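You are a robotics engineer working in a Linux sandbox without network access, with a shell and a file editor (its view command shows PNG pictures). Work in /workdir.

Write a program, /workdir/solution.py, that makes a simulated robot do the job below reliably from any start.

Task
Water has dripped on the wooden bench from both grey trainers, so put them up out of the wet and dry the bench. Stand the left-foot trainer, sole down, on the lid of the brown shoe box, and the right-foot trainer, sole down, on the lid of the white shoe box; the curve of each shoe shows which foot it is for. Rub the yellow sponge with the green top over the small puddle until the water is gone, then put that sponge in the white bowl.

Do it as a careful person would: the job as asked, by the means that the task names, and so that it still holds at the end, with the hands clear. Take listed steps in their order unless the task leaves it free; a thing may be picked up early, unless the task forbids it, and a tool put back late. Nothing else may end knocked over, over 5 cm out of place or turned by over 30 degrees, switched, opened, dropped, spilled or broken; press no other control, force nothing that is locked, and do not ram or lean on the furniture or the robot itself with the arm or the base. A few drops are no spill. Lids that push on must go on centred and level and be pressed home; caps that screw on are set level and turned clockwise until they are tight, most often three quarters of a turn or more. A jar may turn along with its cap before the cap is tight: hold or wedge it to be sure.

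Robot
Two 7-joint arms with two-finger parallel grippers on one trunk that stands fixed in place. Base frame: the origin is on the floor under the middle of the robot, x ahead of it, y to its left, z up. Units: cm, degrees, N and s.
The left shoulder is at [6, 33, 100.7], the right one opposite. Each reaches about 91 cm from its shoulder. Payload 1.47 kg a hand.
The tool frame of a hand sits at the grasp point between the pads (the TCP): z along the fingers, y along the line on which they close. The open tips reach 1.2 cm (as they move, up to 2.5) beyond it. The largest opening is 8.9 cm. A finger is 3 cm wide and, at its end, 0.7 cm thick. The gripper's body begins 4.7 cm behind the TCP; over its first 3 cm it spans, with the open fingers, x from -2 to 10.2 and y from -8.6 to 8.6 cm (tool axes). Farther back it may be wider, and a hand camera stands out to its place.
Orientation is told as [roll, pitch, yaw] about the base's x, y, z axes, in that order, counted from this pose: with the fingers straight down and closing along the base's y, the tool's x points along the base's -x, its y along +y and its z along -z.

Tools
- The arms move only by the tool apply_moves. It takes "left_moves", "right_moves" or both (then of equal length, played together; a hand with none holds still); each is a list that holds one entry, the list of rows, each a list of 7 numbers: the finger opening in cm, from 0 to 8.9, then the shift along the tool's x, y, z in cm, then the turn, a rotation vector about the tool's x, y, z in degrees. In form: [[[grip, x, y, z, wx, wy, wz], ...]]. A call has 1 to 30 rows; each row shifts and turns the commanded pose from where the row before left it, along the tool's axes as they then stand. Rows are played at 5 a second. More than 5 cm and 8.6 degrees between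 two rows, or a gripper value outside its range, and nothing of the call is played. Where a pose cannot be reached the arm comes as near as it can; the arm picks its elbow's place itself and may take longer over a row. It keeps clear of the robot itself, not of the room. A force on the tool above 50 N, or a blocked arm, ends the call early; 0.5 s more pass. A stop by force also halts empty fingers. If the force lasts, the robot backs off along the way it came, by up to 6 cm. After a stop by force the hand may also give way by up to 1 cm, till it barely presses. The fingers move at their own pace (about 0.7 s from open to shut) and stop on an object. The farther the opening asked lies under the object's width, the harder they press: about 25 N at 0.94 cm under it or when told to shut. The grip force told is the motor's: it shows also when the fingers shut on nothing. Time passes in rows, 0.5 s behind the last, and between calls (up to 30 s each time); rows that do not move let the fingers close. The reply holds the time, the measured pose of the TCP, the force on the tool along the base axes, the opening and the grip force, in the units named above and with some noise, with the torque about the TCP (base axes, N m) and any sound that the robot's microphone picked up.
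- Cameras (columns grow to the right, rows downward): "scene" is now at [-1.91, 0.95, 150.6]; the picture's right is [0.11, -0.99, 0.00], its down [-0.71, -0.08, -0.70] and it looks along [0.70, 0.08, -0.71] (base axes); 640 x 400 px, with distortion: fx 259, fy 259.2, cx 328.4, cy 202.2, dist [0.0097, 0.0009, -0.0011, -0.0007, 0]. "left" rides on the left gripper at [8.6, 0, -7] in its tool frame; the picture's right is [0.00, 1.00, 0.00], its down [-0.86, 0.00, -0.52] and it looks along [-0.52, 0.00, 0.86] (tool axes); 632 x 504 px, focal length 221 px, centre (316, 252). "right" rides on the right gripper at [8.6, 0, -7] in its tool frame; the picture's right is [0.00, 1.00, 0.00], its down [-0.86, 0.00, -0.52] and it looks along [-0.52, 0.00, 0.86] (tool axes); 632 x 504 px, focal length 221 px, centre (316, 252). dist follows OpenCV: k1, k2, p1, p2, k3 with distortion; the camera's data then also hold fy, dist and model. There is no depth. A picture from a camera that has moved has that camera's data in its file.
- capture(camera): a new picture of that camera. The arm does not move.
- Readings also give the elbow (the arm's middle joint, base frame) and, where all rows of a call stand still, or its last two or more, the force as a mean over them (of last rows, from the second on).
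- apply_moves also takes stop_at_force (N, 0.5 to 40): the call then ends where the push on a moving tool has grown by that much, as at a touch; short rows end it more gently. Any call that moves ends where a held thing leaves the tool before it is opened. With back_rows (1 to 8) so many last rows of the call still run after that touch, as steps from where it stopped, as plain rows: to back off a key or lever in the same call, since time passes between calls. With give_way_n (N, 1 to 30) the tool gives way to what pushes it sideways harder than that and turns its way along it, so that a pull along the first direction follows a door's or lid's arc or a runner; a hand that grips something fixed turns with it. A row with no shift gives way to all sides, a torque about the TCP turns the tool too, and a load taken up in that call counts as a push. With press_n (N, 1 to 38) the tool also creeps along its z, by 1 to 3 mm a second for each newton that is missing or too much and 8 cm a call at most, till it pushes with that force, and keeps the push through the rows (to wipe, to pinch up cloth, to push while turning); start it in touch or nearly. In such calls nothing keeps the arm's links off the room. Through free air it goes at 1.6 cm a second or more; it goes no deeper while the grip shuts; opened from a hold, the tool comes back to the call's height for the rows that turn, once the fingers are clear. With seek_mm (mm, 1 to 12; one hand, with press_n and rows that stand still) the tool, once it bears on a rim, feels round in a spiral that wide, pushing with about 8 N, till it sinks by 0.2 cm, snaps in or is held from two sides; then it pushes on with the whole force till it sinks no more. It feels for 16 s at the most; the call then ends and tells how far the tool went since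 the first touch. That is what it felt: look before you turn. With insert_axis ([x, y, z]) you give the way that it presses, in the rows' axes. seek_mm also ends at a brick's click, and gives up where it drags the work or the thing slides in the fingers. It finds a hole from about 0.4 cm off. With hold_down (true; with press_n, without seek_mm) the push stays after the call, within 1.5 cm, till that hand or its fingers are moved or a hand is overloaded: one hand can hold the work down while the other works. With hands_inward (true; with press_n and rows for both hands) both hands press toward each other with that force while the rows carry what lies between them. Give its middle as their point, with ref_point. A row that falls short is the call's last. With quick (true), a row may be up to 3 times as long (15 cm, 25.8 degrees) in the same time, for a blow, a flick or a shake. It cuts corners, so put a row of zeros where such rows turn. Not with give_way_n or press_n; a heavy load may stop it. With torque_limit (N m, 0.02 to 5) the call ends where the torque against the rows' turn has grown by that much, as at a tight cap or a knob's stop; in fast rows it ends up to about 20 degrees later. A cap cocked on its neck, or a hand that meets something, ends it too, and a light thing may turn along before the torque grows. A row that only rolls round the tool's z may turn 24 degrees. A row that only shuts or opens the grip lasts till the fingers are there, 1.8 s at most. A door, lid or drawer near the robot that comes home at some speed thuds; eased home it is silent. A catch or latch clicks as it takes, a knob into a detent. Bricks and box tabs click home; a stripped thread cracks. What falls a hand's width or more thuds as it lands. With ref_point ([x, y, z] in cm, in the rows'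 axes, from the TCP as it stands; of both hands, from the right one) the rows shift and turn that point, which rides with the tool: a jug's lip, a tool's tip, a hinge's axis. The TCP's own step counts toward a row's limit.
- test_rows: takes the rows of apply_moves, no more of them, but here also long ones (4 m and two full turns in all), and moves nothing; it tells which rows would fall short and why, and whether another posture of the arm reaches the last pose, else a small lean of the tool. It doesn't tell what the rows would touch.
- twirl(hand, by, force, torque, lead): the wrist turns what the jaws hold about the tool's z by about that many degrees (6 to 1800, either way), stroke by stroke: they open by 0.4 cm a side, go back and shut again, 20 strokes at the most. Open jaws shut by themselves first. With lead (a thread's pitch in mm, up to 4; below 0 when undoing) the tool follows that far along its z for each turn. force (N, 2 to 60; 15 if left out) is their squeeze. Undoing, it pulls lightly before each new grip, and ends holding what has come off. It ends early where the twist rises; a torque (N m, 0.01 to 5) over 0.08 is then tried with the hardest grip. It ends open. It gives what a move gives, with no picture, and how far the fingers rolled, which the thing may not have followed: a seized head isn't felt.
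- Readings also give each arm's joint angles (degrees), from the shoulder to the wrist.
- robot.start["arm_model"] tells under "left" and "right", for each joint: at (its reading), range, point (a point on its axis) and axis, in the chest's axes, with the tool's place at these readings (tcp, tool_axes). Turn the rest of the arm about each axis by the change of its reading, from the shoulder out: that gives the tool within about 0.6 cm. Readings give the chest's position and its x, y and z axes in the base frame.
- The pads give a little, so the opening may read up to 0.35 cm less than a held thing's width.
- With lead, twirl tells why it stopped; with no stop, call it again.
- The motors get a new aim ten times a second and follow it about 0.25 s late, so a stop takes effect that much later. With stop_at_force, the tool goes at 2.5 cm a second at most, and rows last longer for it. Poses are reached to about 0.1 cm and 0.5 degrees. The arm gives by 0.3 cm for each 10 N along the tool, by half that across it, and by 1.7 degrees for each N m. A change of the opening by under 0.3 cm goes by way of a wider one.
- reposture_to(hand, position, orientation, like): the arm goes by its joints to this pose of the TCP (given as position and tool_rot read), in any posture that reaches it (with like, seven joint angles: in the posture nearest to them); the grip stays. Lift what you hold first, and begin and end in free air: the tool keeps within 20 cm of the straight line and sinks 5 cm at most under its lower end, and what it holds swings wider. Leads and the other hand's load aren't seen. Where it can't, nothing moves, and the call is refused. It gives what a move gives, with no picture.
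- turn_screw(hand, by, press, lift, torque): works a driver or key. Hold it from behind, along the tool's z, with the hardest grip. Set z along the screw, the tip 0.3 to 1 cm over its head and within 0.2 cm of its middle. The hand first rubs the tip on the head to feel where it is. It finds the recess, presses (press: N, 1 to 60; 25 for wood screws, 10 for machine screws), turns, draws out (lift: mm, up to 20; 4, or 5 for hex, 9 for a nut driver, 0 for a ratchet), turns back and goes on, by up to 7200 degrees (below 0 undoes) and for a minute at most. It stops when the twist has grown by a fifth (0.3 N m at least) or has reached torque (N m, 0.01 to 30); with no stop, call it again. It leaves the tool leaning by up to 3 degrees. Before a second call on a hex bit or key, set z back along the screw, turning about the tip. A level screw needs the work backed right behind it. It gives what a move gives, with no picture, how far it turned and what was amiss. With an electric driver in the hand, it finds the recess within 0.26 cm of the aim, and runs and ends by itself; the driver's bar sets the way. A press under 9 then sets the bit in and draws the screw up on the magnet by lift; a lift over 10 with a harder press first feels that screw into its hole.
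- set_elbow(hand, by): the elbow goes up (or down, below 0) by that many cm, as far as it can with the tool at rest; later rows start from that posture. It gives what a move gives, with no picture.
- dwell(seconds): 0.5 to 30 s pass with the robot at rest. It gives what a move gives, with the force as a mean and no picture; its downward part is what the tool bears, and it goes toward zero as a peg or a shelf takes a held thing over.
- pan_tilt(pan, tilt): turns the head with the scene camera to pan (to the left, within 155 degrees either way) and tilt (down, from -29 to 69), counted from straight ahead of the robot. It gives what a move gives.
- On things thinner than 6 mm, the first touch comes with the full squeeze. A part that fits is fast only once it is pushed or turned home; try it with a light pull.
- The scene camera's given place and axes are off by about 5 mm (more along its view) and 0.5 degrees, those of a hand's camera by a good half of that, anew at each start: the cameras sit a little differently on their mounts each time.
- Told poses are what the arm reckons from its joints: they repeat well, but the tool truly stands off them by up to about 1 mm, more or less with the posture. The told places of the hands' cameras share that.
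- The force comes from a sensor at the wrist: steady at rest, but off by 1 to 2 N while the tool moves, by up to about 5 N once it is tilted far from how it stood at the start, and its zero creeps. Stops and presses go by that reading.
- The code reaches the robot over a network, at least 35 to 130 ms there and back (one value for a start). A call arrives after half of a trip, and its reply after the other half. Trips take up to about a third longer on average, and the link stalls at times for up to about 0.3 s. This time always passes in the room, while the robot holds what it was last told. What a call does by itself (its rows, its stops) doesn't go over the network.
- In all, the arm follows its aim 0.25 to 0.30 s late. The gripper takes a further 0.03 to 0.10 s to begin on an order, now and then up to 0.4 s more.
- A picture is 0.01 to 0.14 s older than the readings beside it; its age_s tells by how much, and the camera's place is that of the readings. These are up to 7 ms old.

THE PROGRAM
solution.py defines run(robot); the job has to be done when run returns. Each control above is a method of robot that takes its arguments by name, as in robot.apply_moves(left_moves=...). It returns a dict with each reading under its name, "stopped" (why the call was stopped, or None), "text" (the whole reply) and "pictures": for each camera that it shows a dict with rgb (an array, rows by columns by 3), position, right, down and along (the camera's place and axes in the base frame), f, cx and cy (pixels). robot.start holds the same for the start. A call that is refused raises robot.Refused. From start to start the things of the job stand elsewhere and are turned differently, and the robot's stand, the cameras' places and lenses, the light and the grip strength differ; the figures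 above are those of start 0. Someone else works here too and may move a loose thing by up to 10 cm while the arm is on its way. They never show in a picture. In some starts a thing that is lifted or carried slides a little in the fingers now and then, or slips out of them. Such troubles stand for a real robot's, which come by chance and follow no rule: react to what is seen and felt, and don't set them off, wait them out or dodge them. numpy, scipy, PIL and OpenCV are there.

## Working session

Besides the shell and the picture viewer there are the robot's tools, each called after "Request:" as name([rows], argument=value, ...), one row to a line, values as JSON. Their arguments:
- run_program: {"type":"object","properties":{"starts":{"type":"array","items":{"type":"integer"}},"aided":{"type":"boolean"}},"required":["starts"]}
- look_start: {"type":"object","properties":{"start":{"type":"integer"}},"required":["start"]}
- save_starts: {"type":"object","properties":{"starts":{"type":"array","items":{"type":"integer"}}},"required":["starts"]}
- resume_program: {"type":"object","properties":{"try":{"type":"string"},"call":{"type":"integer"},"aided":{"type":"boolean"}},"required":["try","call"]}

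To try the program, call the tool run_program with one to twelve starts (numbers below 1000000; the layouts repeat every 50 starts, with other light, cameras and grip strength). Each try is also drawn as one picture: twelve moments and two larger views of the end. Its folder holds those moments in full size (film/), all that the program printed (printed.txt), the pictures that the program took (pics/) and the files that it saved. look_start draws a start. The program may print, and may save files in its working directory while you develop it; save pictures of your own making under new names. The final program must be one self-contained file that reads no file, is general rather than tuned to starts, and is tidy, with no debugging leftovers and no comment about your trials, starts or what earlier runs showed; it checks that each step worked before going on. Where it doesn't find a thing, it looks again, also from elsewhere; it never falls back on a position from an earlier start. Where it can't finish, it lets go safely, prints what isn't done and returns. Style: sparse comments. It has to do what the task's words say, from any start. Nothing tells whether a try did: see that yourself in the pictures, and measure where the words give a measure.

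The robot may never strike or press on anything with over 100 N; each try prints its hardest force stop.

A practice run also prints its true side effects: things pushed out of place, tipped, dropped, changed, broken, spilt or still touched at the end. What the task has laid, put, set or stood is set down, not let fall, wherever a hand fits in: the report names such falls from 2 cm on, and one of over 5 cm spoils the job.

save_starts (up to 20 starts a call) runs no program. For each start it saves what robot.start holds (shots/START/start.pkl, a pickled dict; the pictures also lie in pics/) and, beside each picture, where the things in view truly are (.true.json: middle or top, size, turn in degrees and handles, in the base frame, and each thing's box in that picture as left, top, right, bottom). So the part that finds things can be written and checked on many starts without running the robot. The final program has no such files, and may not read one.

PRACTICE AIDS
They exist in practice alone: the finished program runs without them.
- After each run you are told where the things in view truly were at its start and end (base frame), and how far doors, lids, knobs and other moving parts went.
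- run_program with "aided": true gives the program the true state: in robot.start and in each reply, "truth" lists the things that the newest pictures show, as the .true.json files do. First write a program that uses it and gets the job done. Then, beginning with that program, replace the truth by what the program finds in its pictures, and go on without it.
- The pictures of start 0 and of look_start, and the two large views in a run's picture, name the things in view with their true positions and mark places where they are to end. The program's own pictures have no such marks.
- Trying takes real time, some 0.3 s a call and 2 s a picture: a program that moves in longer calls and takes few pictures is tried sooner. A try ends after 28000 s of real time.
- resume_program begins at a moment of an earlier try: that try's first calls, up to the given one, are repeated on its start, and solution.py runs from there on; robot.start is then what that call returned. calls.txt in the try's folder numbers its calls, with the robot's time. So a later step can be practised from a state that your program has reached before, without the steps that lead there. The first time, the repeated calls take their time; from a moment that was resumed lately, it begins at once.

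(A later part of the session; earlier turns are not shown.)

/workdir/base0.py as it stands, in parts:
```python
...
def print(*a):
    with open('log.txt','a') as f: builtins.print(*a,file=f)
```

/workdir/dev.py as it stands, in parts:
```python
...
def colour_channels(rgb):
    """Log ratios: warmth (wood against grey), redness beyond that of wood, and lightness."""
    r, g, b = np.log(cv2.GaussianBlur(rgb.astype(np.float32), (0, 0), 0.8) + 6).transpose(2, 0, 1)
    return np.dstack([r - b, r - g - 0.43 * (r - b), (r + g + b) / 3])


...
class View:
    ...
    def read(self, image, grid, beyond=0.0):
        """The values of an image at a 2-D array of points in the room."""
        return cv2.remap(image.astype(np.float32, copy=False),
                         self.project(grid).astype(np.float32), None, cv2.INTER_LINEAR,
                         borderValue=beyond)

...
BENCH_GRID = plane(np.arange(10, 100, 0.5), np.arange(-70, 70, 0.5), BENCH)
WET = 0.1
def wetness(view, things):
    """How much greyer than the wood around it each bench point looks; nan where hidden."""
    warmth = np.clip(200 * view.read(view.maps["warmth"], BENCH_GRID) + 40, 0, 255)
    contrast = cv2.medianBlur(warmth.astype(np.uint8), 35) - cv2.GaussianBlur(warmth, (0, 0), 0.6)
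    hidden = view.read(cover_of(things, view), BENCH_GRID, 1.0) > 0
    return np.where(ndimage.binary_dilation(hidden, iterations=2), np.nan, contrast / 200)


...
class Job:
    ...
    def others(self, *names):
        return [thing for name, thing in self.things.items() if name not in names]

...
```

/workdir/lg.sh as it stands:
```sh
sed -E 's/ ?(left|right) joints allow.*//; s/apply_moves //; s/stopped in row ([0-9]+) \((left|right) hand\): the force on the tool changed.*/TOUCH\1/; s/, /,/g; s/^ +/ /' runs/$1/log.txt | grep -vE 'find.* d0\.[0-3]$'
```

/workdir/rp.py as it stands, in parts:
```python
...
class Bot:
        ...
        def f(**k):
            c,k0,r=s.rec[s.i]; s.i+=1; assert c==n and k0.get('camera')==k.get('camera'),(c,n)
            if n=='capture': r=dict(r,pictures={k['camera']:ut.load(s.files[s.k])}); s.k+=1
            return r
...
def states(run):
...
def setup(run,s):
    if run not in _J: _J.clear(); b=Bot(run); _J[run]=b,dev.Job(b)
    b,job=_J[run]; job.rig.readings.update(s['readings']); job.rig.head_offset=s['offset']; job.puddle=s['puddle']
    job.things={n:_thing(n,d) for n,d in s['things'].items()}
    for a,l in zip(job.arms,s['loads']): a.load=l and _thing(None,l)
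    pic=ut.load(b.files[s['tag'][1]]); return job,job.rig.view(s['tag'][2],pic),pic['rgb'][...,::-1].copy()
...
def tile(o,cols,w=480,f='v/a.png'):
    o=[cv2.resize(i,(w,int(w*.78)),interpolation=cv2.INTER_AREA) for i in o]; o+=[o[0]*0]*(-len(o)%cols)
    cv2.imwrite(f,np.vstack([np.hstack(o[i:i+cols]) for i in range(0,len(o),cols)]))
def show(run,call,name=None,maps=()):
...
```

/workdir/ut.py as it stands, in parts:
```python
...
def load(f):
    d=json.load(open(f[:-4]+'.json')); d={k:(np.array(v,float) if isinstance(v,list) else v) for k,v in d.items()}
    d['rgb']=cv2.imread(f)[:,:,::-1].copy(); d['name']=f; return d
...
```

```bash
cd /workdir; sh lg.sh 014_start117 | cut -c1-130 | sed -n '/^#22 /,/^#50 /p' | grep -v "s [a-z]* $"
```

```text
 find left trainer  (82.0 19.9 90.0 h-75 t0) s0.85 v1.00 d0.8
#23 47.6s right n12 (47.4 -35.7 99.5 h-106 t32) F[0.0,0.2,0.1] o8.89/0.0 
#25 49.4s right n5 (49.7 -32.8 91.0 h-105 t32) F[0.4,-0.2,0.1] o4.99/0.2 
#27 53.8s right n17 (47.2 -36.1 84.5 h-105 t31) F[0.2,-0.3,0.3] o4.99/0.1 
#28 55.0s right n1 (47.2 -36.1 84.5 h-105 t31) F[0.4,0.9,0.0] o1.25/22.4 
#29 57.4s right n9 (47.1 -36.2 102.5 h-104 t31) F[0.0,-0.2,-2.7] o1.25/22.4 
 hold (48.5 -43.7 95.9 h-110 t0) -> (48.3 -43.5 96.8 h-108 t1) s0.61 v0.48
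#31 62.7s right n23 (65.9 -40.2 103.4 h76 t35) F[-0.3,0.2,-2.8] o1.25/22.9 
 hold (65.8 -33.0 97.5 h68 t6) -> (65.7 -32.6 97.2 h67 t7) s0.69 v0.47
#33 65.0s right n7 (83.0 -40.4 101.2 h86 t35) F[-0.3,0.1,-3.2] o1.21/22.6 
#35 68.0s right n12 (83.1 -40.3 97.1 h86 t35) F[0.3,-0.6,-1.1] o1.21/22.8 TOUCH11
#36 69.2s right n1 (83.0 -40.3 97.1 h87 t36) F[0.2,-0.2,-0.3] o4.91/0.1 
#37 72.2s right n12 (70.8 -43.0 110.2 h86 t35) F[0.0,-0.4,-3.1] o4.95/0.3 
 find right trainer  MISS
 find right trainer  MISS
TROUBLE the right trainer is out of sight
#40 78.4s right n26 (28.9 -56.1 120.1 h-75 t0) F[0.2,-0.4,-0.1] o8.89/0.0 
 find right trainer  MISS
 find right trainer ANY MISS
#42 84.6s right n21 (66.2 -1.1 96.6 h23 t33) F[0.0,-0.2,0.2] o8.15/0.1 
 find sponge  (66.7 -1.3 78.0 h27 t0) s1.01 v1.00 d0.7
#44 86.8s right n5 (65.6 -1.8 86.1 h28 t33) F[0.0,-0.1,-0.2] o8.15/0.1 
#46 90.1s right n11 (65.7 -1.9 81.6 h28 t33) F[-0.1,-0.2,-0.1] o8.15/0.1 
#47 91.8s right n1 (65.7 -1.8 81.7 h28 t33) F[0.3,0.0,0.4] o5.93/0.9 
TROUBLE the fingers shut on nothing
#48 98.0s right n27 (28.9 -55.9 120.2 h-75 t0) F[0.3,-0.2,0.0] o8.89/0.0 
 find sponge  (63.3 -3.0 78.0 h24 t0) s0.91 v1.00 d3.8
 find right trainer  MISS
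 find right trainer ANY MISS
#50 104.0s right n21 (62.1 -3.3 96.4 h24 t33) F[0.3,-0.1,-0.1] o8.19/0.1 
```

View /workdir/runs/014_start117/film.png

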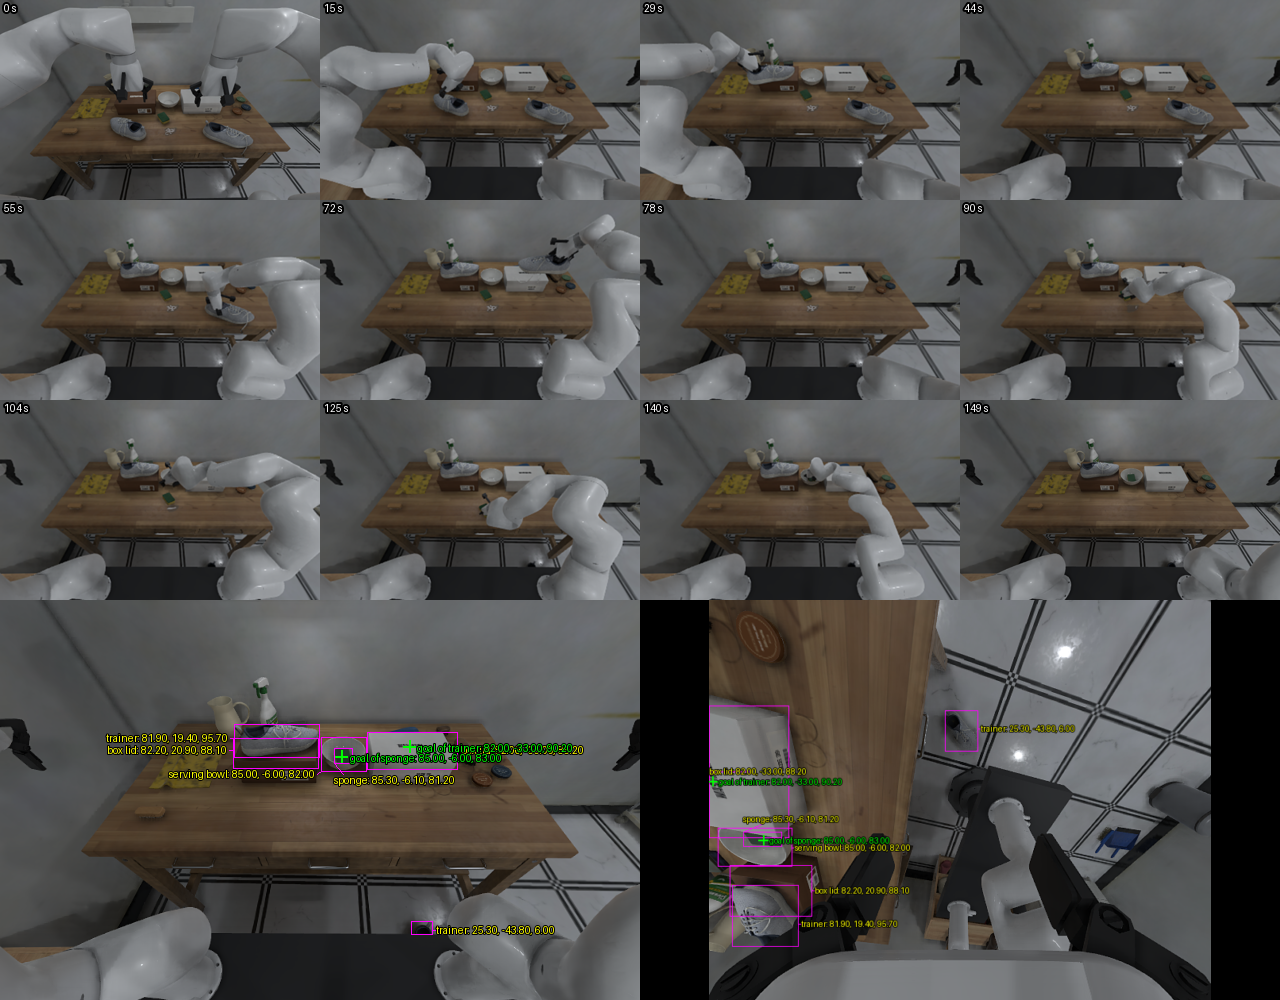

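```bash
cd /workdir && python3 - <<'E'
from rp import *
o=[]
for c in (26,32,38):
    s=[s for s in states('014_start117') if s['tag'][0]==c][0]; job,v,im=setup('014_start117',s); o.append((255*(im[60:480,60:580]/255.)**.55).astype(np.uint8))
tile(o,3,520)
E
for f in runs/01[234]*/log.txt; do grep -A1 -E "n1 .* o(4\.9|5\.0)[0-9]*/0" $f | grep -oE "F\[[^]]*\]" | tr -d ' ' | tr '\n' ' '; echo; done | head -30 | cut -c1-100
```

```text
F[0.0,-0.2,-0.1] F[0.6,0.1,0.4] 
F[0.3,-0.5,-0.1] F[2.4,2.3,-0.2] 
F[-0.3,0.2,-0.3] F[-0.6,0.1,-0.2] F[0.5,0.0,-0.2] 
F[-0.2,0.2,-0.3] F[-0.4,-0.2,0.3] 
F[0.0,-0.1,-0.1] F[-0.3,0.3,0.9] 
F[-0.1,0.2,0.0] F[-0.2,0.3,0.1] F[-0.2,0.3,0.1] 
F[0.0,0.0,0.3] F[0.0,0.0,0.2] 
F[-0.1,-0.1,0.0] F[0.3,-0.6,-0.2] 
F[0.7,1.9,-0.4] F[0.2,0.1,0.2] 
F[0.0,0.3,-0.4] F[-0.2,-0.4,-0.3] 
F[0.2,0.8,-1.2] F[-0.2,0.2,-0.1] 
F[-0.4,0.6,-0.1] F[0.5,0.4,-0.1] 
F[-0.1,-0.3,0.9] F[0.9,0.2,-0.1] 
F[1.1,0.4,-0.2] F[0.7,0.2,0.8] 
F[1.1,-0.2,0.4] F[0.0,-0.1,-0.2] 
F[-0.4,-1.2,1.6] F[0.0,-1.4,0.3] 
F[0.8,0.1,-0.2] F[0.5,0.7,0.4] 
F[0.1,-0.1,-0.1] F[-0.6,-0.8,-0.2] 
F[0.6,0.1,-0.2] F[0.3,0.0,-0.3] F[1.1,-0.2,-0.8] F[1.4,-0.4,-1.3] 
F[0.1,-0.3,-0.2] F[0.0,0.0,-0.4] F[-0.1,-0.1,-0.6] F[-0.2,0.1,-0.5] 
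F[-0.3,1.2,0.1] F[-0.6,1.2,0.5] F[-0.2,-0.4,0.1] F[-0.4,0.1,-0.1] 
F[0.5,1.2,0.1] F[0.4,0.8,0.5] F[0.2,0.5,0.1] F[-0.3,0.2,-0.1] 
F[0.7,0.5,0.3] F[1.0,0.6,0.2] F[-0.2,0.6,1.5] F[-0.5,0.1,1.5] 
F[0.5,0.0,0.9] F[-0.3,-0.2,-0.1] F[0.2,-1.2,0.8] F[0.2,-1.0,0.9] 
F[-0.2,0.2,-0.5] F[-0.2,0.2,-0.6] F[0.0,-0.6,-0.1] F[0.3,-0.2,-0.5] 
F[0.4,1.2,-0.3] F[0.5,1.2,-0.4] F[-2.3,-0.9,0.7] F[-1.8,-1.1,0.2] 
F[-0.2,-0.2,0.0] F[-0.1,0.0,-0.1] F[0.3,-0.4,-1.0] F[0.3,-0.1,-1.0] 
F[0.4,0.0,0.0] F[0.0,0.1,0.1] F[0.0,-0.1,-0.1] F[-0.2,-0.2,-0.6] 
F[-0.3,-0.3,0.2] F[-0.5,-0.3,-0.3] F[0.2,-0.2,-0.3] F[0.0,-0.4,-3.1] 
F[0.6,-0.3,0.8] F[-0.1,-0.4,0.4] F[-0.2,-0.2,0.0] F[-0.1,-0.3,-0.2] 
```

View /workdir/v/a.png

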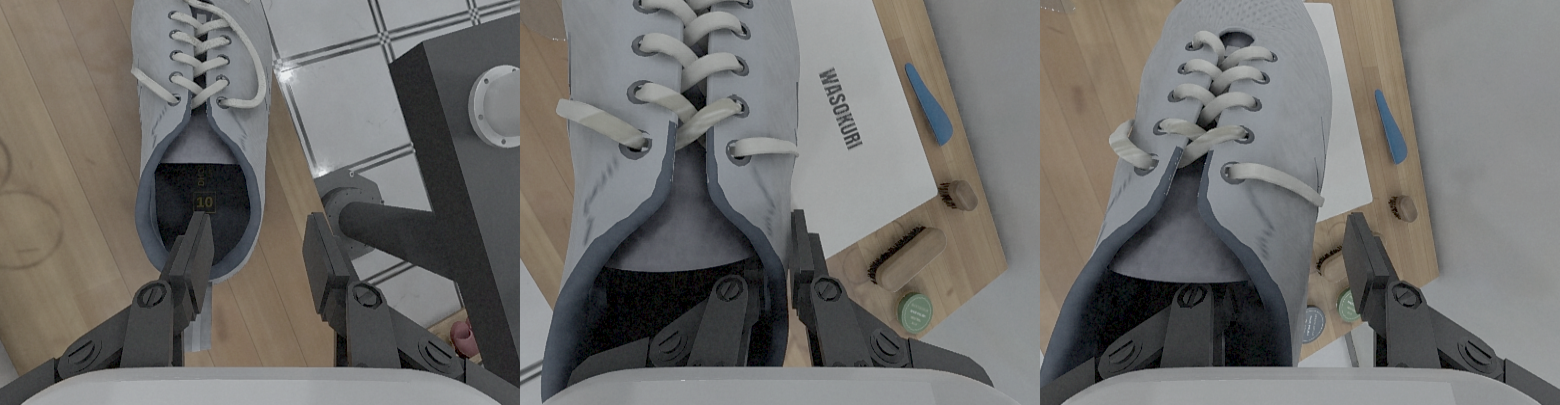

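```bash
cd /workdir && sh lg.sh 014_start106 | cut -c1-100 | sed -n '/^#22 /,/^#78 /p' | grep -v "s [a-z]* $" | grep -vE "find (brown|white|left|bowl)" | head -48; echo; sh lg.sh 014_start102 | cut -c1-100 | sed -n '/^#6[89] /,/^#100 /p' | grep -v "s [a-z]* $" | grep -vE "find (brown|white|left|right)"|head -36
```

```text
#23 47.9s right n12 (29.4 -27.1 99.6 h-93 t31) F[0.8,0.0,0.2] o8.88/0.1 
 find right trainer  (32.0 -33.8 78.0 h-98 t0) s0.87 v0.90 d0.7
#25 49.8s right n5 (30.8 -23.0 91.0 h-93 t32) F[0.3,0.1,0.1] o5.0/0.2 
#27 54.1s right n17 (29.2 -26.8 84.5 h-93 t31) F[0.5,0.1,-0.4] o5.0/0.1 
#28 55.3s right n1 (29.2 -26.9 84.5 h-93 t31) F[0.8,-0.6,0.1] o1.32/19.9 
#29 57.7s right n9 (29.1 -26.8 102.5 h-92 t31) F[0.4,-0.2,-3.2] o1.32/20.0 
 hold (31.9 -33.9 96.0 h-98 t0) -> (32.3 -34.1 96.5 h-96 t1) s0.60 v0.47
#31 63.4s right n24 (49.8 -29.9 103.2 h94 t30) F[-0.4,0.6,-2.5] o1.2/20.4 
 hold (45.7 -23.2 97.1 h90 t0) -> (46.0 -23.1 97.1 h90 t1) s0.67 v0.48
#33 65.7s right n7 (65.9 -30.0 99.5 h94 t29) F[-0.4,-0.1,-2.9] o1.2/20.4 
#35 68.1s right n12 (66.0 -30.0 96.9 h94 t30) F[-0.3,0.5,-2.0] o1.2/20.8 TOUCH8
#36 69.3s right n1 (66.0 -30.0 96.9 h94 t30) F[-0.2,-0.4,0.1] o4.96/0.0 
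#37 72.3s right n12 (55.7 -33.4 110.4 h94 t30) F[-0.4,0.1,-0.1] o4.96/0.0 
 find right trainer  MISS
 find right trainer  (64.2 -23.8 90.0 h82 t0) s0.61 v0.87 d2.2
#40 79.0s right n27 (29.1 -56.1 120.1 h-75 t0) F[0.1,-0.1,-0.4] o8.88/0.1 
#42 84.8s left n18 (45.6 5.4 96.5 h92 t33) F[0.8,-2.1,-0.4] o8.2/0.1 
#44 87.1s left n5 (45.5 5.0 86.0 h92 t33) F[0.4,-1.7,-0.3] o8.2/0.1 
#46 90.3s left n10 (45.5 5.0 81.6 h92 t33) F[0.6,-2.0,-0.3] o8.2/0.1 
#47 92.1s left n1 (45.5 4.9 81.9 h92 t33) F[0.3,-2.4,3.1] o4.76/5.4 
TROUBLE the puddle is out of reach
#48 95.7s left n15 (45.4 5.0 85.3 h92 t33) F[0.3,-2.4,-0.3] o4.72/4.8 
#49 98.2s left n11 (45.6 5.0 82.0 h92 t33) F[0.6,-2.0,1.8] o4.76/5.3 TOUCH10
#50 99.4s left n1 (45.5 5.0 81.9 h92 t33) F[0.4,-1.9,-0.5] o7.36/0.1 
#51 104.6s left n23 (28.7 56.0 119.9 h75 t0) F[-0.3,0.0,0.3] o8.88/0.1 
#53 112.8s left n29 (45.5 7.7 96.3 h-89 t33) F[-0.6,1.1,-0.1] o8.16/0.0 
#55 114.9s left n5 (45.4 7.7 86.0 h-89 t33) F[-0.5,1.4,-0.1] o8.16/0.1 
#57 118.2s left n10 (45.6 7.8 81.5 h-88 t33) F[-0.4,1.3,-0.3] o8.16/0.1 
#58 119.9s left n1 (45.6 7.9 81.7 h-88 t33) F[-1.0,2.1,3.8] o4.84/5.9 
TROUBLE the puddle is out of reach
#59 123.5s left n15 (45.5 7.8 85.5 h-88 t33) F[-0.3,1.0,0.1] o4.76/4.5 
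#60 126.1s left n11 (45.6 7.9 81.9 h-88 t33) F[-0.6,1.6,1.9] o4.8/5.3 TOUCH10
#61 127.3s left n1 (45.6 7.9 81.9 h-88 t33) F[-0.5,1.3,-0.1] o7.4/0.0 
#62 133.9s left n30 (31.3 48.9 118.2 h52 t5) F[-0.4,-0.2,0.1] o8.88/0.1 
#63 135.3s left n4 (28.9 56.0 120.0 h75 t0) F[0.3,0.1,0.2] o8.88/0.0 
 find sponge  (45.9 6.4 78.0 h91 t0) s0.98 v1.00 d0.4
#65 143.8s right n28 (46.0 5.5 96.5 h91 t22) F[-0.2,-0.4,-0.1] o8.16/0.1 
#67 146.1s right n5 (45.7 5.5 86.0 h91 t22) F[-0.9,-0.2,0.0] o8.16/0.1 
#69 149.3s right n10 (45.8 5.4 81.5 h91 t22) F[-0.3,0.1,0.0] o8.16/0.1 
#70 151.0s right n1 (45.8 5.4 81.7 h91 t22) F[-0.5,-1.1,3.1] o4.8/6.4 
#71 158.4s right n30 (61.8 -79.0 100.8 h-27 t22) F[-0.4,-0.5,-0.2] o4.76/5.4 
#72 160.1s right n2 (61.7 -79.0 94.5 h-27 t22) F[-0.1,-0.6,-0.1] o4.76/5.5 
 water 275 [ 69.7 -63.6  78. ] of 236 [ 72.2 -66.4  78. ]
#75 162.0s right n5 (61.2 -68.6 84.7 h-27 t22) F[0.0,-0.8,-0.6] o4.76/5.6 
#76 163.9s right n9 (61.4 -68.6 83.0 h-27 t22) F[0.8,-1.6,2.2] o4.76/5.9 TOUCH6
#77 170.5s right n30 (70.7 -62.1 81.5 h-27 t22) F[-1.8,-3.2,4.5] o4.8/6.9 
#78 177.1s right n30 (71.1 -61.5 81.5 h-27 t23) F[1.3,1.8,4.6] o4.8/6.7 

 find sponge  MISS
 find sponge ANY MISS
#69 148.8s pan_tilt 
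 find sponge  MISS
 find sponge ANY MISS
#71 153.4s left n15 (42.0 45.0 122.0 h0 t35) F[0.0,0.5,0.1] o8.85/0.0 
 find sponge  MISS
 find sponge ANY MISS
#73 157.1s left n9 (41.9 11.9 122.0 h-0 t35) F[-0.1,-0.1,-0.3] o8.85/0.1 
 find sponge  (74.7 -0.3 79.6 h156 t0) s0.66 v1.00 d0.9
#75 161.7s left n17 (29.1 56.1 120.0 h75 t0) F[0.4,-0.2,0.5] o8.85/0.1 
#76 167.2s right n21 (76.4 0.4 100.7 h25 t32) F[-0.4,0.2,-0.2] o8.88/0.1 
 find sponge  (73.1 0.2 79.6 h157 t0) s0.95 v1.00 d1.7
#78 169.8s right n7 (74.6 1.0 88.2 h25 t32) F[-0.5,-0.1,0.0] o1.95/0.0 
#80 173.3s right n9 (74.8 1.0 84.7 h25 t32) F[-0.3,0.5,2.3] o1.95/0.1 TOUCH9
#81 175.9s right n10 (68.5 -2.0 84.7 h25 t32) F[2.3,1.6,1.8] o1.95/0.1 
#82 177.4s right n4 (68.5 -2.0 88.6 h25 t32) F[0.1,0.2,-0.1] o1.95/0.0 
#83 179.3s right n6 (68.5 -2.0 97.7 h25 t32) F[-0.3,0.4,-0.2] o8.88/0.0 
 find sponge  MISS
#85 181.5s pan_tilt 
 find sponge  MISS
TROUBLE the sponge is out of sight
#87 187.0s right n21 (28.8 -56.0 119.9 h-75 t0) F[0.1,-0.2,0.2] o8.88/0.0 
 find sponge  MISS
 find sponge ANY MISS
#89 190.6s pan_tilt 
 find sponge  MISS
 find sponge ANY MISS
#91 193.6s pan_tilt 
 find sponge  MISS
 find sponge ANY MISS
#93 198.2s left n15 (41.9 45.1 122.0 h0 t35) F[0.1,0.3,-0.3] o8.85/0.0 
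 find sponge  (70.0 -4.1 79.6 h155 t0) s0.69 v0.93 d5.1
#95 202.9s left n17 (29.1 56.0 120.1 h75 t0) F[0.3,-0.2,-0.1] o8.85/0.1 
#96 207.8s right n19 (67.6 -3.1 98.2 h-25 t33) F[-1.1,0.6,0.9] o8.16/0.0 
 find sponge  (69.1 -3.4 79.6 h156 t0) s0.93 v1.00 d1.1
```

```bash
cd /workdir && for r in 102 110; do grep -E "^#|bowl" runs/014_start$r/log.txt | cut -c1-80 | grep -B1 bowl | grep -v "^--" | sed -n '11,24p'; done; python3 - <<'E'
from rp import *
from dev import *
o=[]
s=[s for s in states('014_start106') if s['tag'][0]==41][-1]; job,v,im=setup('014_start106',s)
o.append(np.clip(im[40:300,130:560]*1.3,0,255).astype(np.uint8)); w=wetness(v,job.others()); o.append(cv2.cvtColor(np.clip(np.nan_to_num(w,nan=-1)[::-1,::-1]*700+60,0,255).astype(np.uint8),8))
o+=show('014_start106',38,'right trainer')
for r in('014_start102','014_start110'):
    S=[s for s in states(r) if s['name']=='bowl' and s['tag'][0]>60 and s['tag'][2]=='scene']; c=S[0]['tag'][0]; o+=show(r,c,'bowl')
tile(o,3,480)
E
```

```text
#66 142.5s scene 
    find bowl  MISS
    find bowl ANY (36.4 -75.4 78.0 h17 t0) s0.53 v1.00 d84.0
#88 187.0s scene 
    find bowl  (36.4 -75.6 78.0 h17 t0) s0.55 v1.00 d0.1
#103 220.2s scene 
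    find bowl  (36.4 -75.5 78.0 h17 t0) s0.55 v1.00 d0.1
#115 247.8s scene 
    find bowl  (36.4 -75.4 78.0 h18 t0) s0.54 v1.00 d0.1
#127 275.5s scene 
    find bowl  (36.4 -75.4 78.0 h19 t0) s0.55 v1.00 d0.1
#72 140.7s scene 
    find bowl  MISS
    find bowl ANY (31.7 -72.4 78.0 h1 t0) s0.55 v0.83 d92.9
#89 177.2s scene 
    find bowl  (31.7 -72.4 78.0 h3 t0) s0.59 v0.85 d0.1
#106 213.6s scene 
    find bowl  (31.6 -72.4 78.0 h3 t0) s0.59 v0.83 d0.1
#123 250.0s scene 
    find bowl  (31.6 -72.4 78.0 h3 t0) s0.59 v0.83 d0.1
#140 285.9s scene 
    find bowl  (31.6 -72.3 78.0 h4 t0) s0.60 v0.84 d0.1
```

View /workdir/v/a.png

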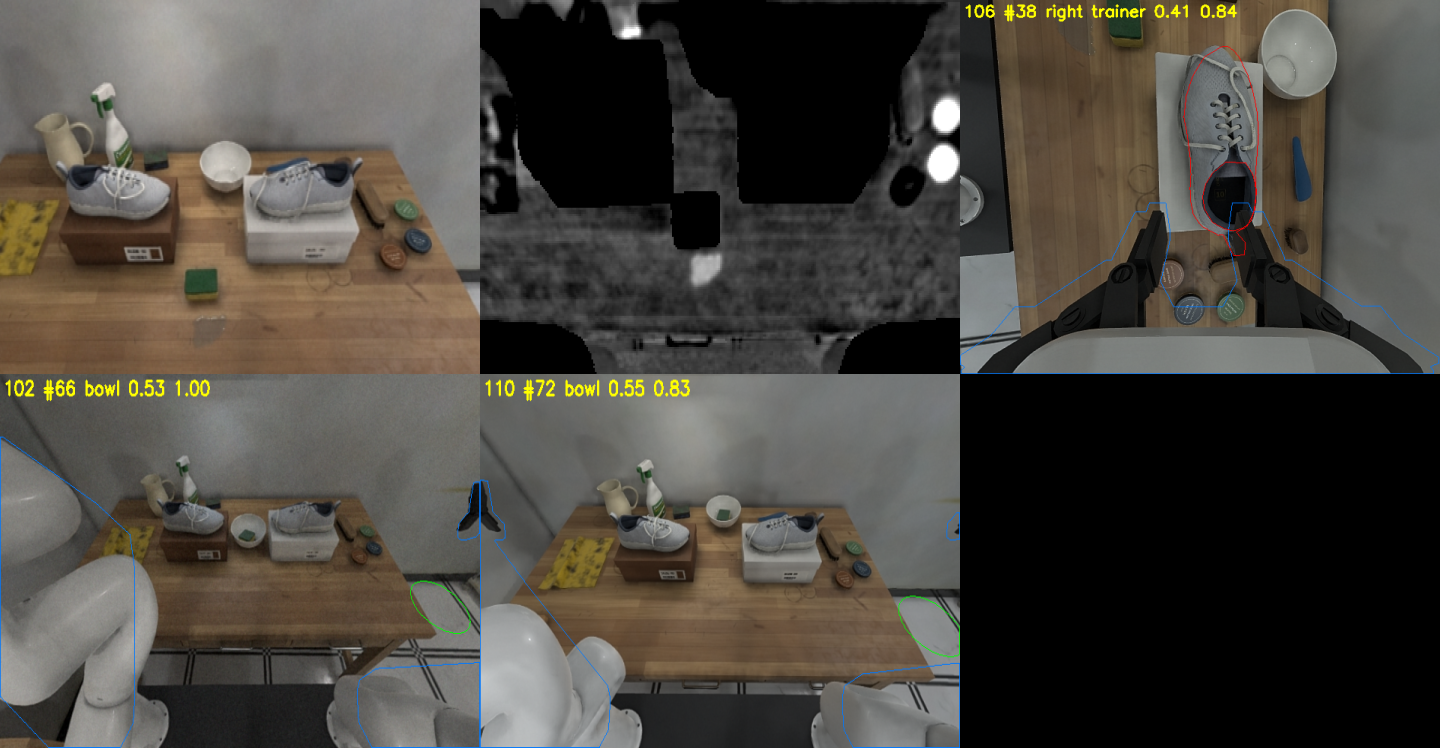

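```bash
cd /workdir && cat > t_pud.py <<'E'
from rp import *
from dev import *
rows=[]
for run in sorted(os.path.basename(f) for f in glob.glob(sys.argv[1])):
    S=states(run); seen=set(); b=[s for s in S if 'brown box' in s['things']][0]['things']['brown box'][3]; true=b+[-27,-27,0]
    for s in S[::-1]:
        if s['tag'] in seen or s['tag'][2]!='scene' or any(s['loads']) or s['tag'][0]>43 or len(s['things'])<5: continue
        seen.add(s['tag']); job,v,im=setup(run,s); wet=wetness(v,job.others()); ch=colour_channels(im[...,::-1])-job.rig.balance['scene']
        warmth,red,light=(v.read(ch[...,k].copy(),BENCH_GRID) for k in range(3)); labels,n=ndimage.label(ndimage.binary_opening(wet>WET,iterations=2)); hit=False
        for p in (labels==l for l in range(1,n+1)):
            d=ndimage.distance_transform_cdt(~p); sh=(d>2)&(d<8)&np.isfinite(wet); c=BENCH_GRID[p].mean(0); ok=np.linalg.norm(c-true)<4; hit|=ok
            if ok or 40<p.sum()<700 and sh.sum()>60 and np.mean(warmth[sh]>.25)>.9: rows.append((ok,p.sum(),np.median(wet[p]),np.percentile(warmth[p],70),np.median(red[p]),np.median(light[sh])-np.percentile(light[p],20),np.mean(warmth[sh]>.25),*(c-true)[:2]))
        if not hit: print('no puddle',run,s['tag'])
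R=np.array(rows); np.set_printoptions(suppress=True,precision=2,linewidth=150); print('n wet warm red shade shore dx dy'); print(np.percentile(R[R[:,0]>0,1:],[0,5,50,95,100],axis=0))
F=R[R[:,0]==0,1:]; key=np.round(F[:,-2:]/12)
for k in np.unique(key,axis=0): f=F[(key==k).all(1)]; print(len(f),f.min(0),f.max(0)[:6])
E
time python3 t_pud.py 'runs/01[234]*' 2>&1 | tail -32
```

```text
n wet warm red shade shore dx dy
[[142.     0.14   0.22   0.    -0.05   1.    -2.04  -1.85]
 [152.6    0.15   0.23   0.01  -0.03   1.    -0.86  -1.08]
 [191.     0.17   0.28   0.02   0.08   1.    -0.     0.26]
 [204.2    0.24   0.34   0.02   0.12   1.     1.11   1.45]
 [214.     0.25   0.35   0.03   0.14   1.     3.24   2.08]]
10 [ 81.     0.29   0.03   0.    -0.22   0.9  -23.48 -45.01] [143.     0.32   0.11   0.01   0.05   0.92]
31 [ 52.     0.28   0.02  -0.    -0.35   0.9  -24.34 -41.85] [166.     0.36   0.11   0.01   0.07   0.95]
41 [ 54.     0.31   0.07  -0.    -0.05   0.91 -23.62  47.67] [194.     0.4    0.18   0.01   0.12   0.99]
1 [ 41.     0.31   0.04   0.     0.06   0.9  -17.81 -37.12] [41.    0.31  0.04  0.    0.06  0.9 ]
60 [ 88.     0.32  -0.19  -0.03   0.31   0.93  22.07 -69.7 ] [295.     0.64   0.11  -0.01   0.82   1.  ]
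6 [131.     0.53  -0.17  -0.03   0.46   0.99  23.65 -65.8 ] [178.     0.6   -0.02  -0.02   0.66   1.  ]
1 [51.    0.13  0.58 -0.01  0.07  1.   20.65 52.46] [51.    0.13  0.58 -0.01  0.07  1.  ]
36 [41.    0.17  0.74 -0.19  0.33  1.   22.24 68.42] [56.    0.25  0.86 -0.15  0.44  1.  ]
60 [ 43.     0.29   0.09  -0.22   0.02   0.92  33.81 -70.7 ] [258.     0.4    0.21  -0.19   0.32   1.  ]
4 [ 98.     0.32   0.09  -0.21   0.07   0.98  37.11 -65.99] [111.     0.36   0.14  -0.2    0.17   0.98]
14 [42.    0.15  0.33 -0.03 -0.34  0.97 51.13 56.81] [210.     0.21   0.4   -0.02   0.07   1.  ]
14 [151.     0.24  -0.39  -0.06   0.23   0.92  56.35 -34.84] [339.     0.42  -0.15  -0.02   0.35   1.  ]
4 [150.     0.26   0.05  -0.08   0.86   0.9   57.7   22.23] [321.     0.38   0.11  -0.02   0.98   1.  ]
1 [133.     0.16   0.35  -0.02  -0.08   0.9   54.02  56.56] [133.     0.16   0.35  -0.02  -0.08   0.9 ]
real	3m34.074s
user	3m32.658s
sys	0m6.354s
```

```bash
cd /workdir && python3 - <<'E'
import pickle,glob
st,rec=pickle.load(open('runs/014_start117/rec.pkl','rb'))
print(rec[46][1],[l for l in rec[46][2]['text'].split('\n') if not l.startswith(('left_','chest','head'))])
import collections,re
C=collections.Counter()
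for f in sorted(glob.glob('runs/01[234]*/rec.pkl')):
    st,rec=pickle.load(open(f,'rb')); t=0; o=[]
    for c,k,r in rec:
        for l in r['text'].split('\n'):
            if c!='capture' and not l.startswith(('left_','right_','chest','head','time')) and 'joints allow' not in l: C[re.sub(r'[-\d.]+|left|right','#',l)[:110]]+=1
        for a in('left','right'):
            m=k.get(a+'_moves')
            if m and len(m[0])==1 and 4.5<m[0][0][0]<4.7: o.append((round(r['time_s']-t,1),r[a+'_opening'],r[a+'_finger_force']))
        t=r.get('time_s',t)
    print(f[5:-8],o,end='; ')
print(); print(*C.items(),sep='\n')
E
grep -il "left the tool" runs/*/printed.txt runs/*/calls.txt 2>/dev/null | head
```

```text
{'right_moves': [[[4.619999999999999, 0, 0, 0, 0, 0, 0]]]} ['time_s: 91.8', 'right_position: [65.66, -1.78, 81.7]', 'right_tool_rot: [-0.3, 33.1, -152.5]', 'right_ft_force: [0.3, 0.0, 0.4]', 'right_mean force: [-0.94, -0.74, 2.17]', 'right_moment: [0.01, 0.01, 0.01]', 'right_opening: 5.93', 'right_finger_force: 0.9', 'right_joint angles: [17.0, 36.1, 8.5, 107.6, -27.9, 4.1, 22.0]', 'right_elbow: [26.29, -25.99, 121.29]', "right joints allow a turn about the tool's z of: [220.0, -230.0]"]
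012_start50 [(1.8, 4.77, 5.7)]; 012_start51 [(1.2, 4.81, 6.1)]; 012_start54 [(1.8, 4.72, 5.8)]; 012_start56 [(1.2, 4.73, 6.1)]; 012_start60 [(1.2, 4.81, 5.7)]; 012_start69 [(1.1, 4.82, 6.3)]; 013_start119 [(1.9, 4.79, 6.9), (1.2, 4.75, 5.0)]; 013_start52 []; 013_start53 [(1.2, 4.8, 6.0)]; 013_start55 [(1.2, 4.84, 5.7), (1.2, 4.84, 6.1)]; 013_start57 [(1.2, 4.76, 6.1)]; 013_start58 [(1.3, 4.84, 5.8)]; 013_start59 [(1.2, 4.8, 5.8), (1.2, 4.8, 6.2)]; 013_start61 [(1.2, 4.84, 4.8), (1.1, 4.8, 5.5)]; 013_start62 [(1.8, 4.84, 6.6)]; 013_start63 [(1.2, 4.81, 5.5)]; 013_start64 [(1.1, 4.84, 6.0), (1.1, 4.84, 6.4), (1.2, 4.84, 7.0)]; 013_start65 []; 014_start102 [(1.8, 4.8, 5.6)]; 014_start103 [(1.3, 4.88, 5.9)]; 014_start106 [(1.8, 4.76, 5.4), (1.7, 4.84, 5.9), (1.7, 4.8, 6.4)]; 014_start108 [(1.2, 4.85, 5.5)]; 014_start110 [(1.2, 4.8, 5.2)]; 014_start111 [(1.0, 4.8, 5.7)]; 014_start112 [(1.2, 4.89, 5.8)]; 014_start114 [(1.6, 4.8, 6.5)]; 014_start115 [(1.3, 4.81, 5.4)]; 014_start116 [(1.2, 4.79, 6.4)]; 014_start117 [(1.7, 5.93, 0.9), (1.2, 4.68, 6.3)]; 014_start118 [(1.2, 4.83, 5.9)]; 
('stopped in row # (# hand): the force on the tool changed by as much as was asked; the commanded pose now lies ', 128)
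('heard: pop', 21)
('heard: snap', 21)
('# hand out of reach, approached as far as the arm can: row # (row #: the arm is stretched; short by # cm and #', 9)
('# hand out of reach, approached as far as the arm can: row # (row #: joint # at its end (# is at the shoulder)', 5)
('# hand out of reach, approached as far as the arm can: row # (row #: joint #, # at its end (# is at the should', 2)
('heard: thud', 2)
runs/005_start10/printed.txt
```

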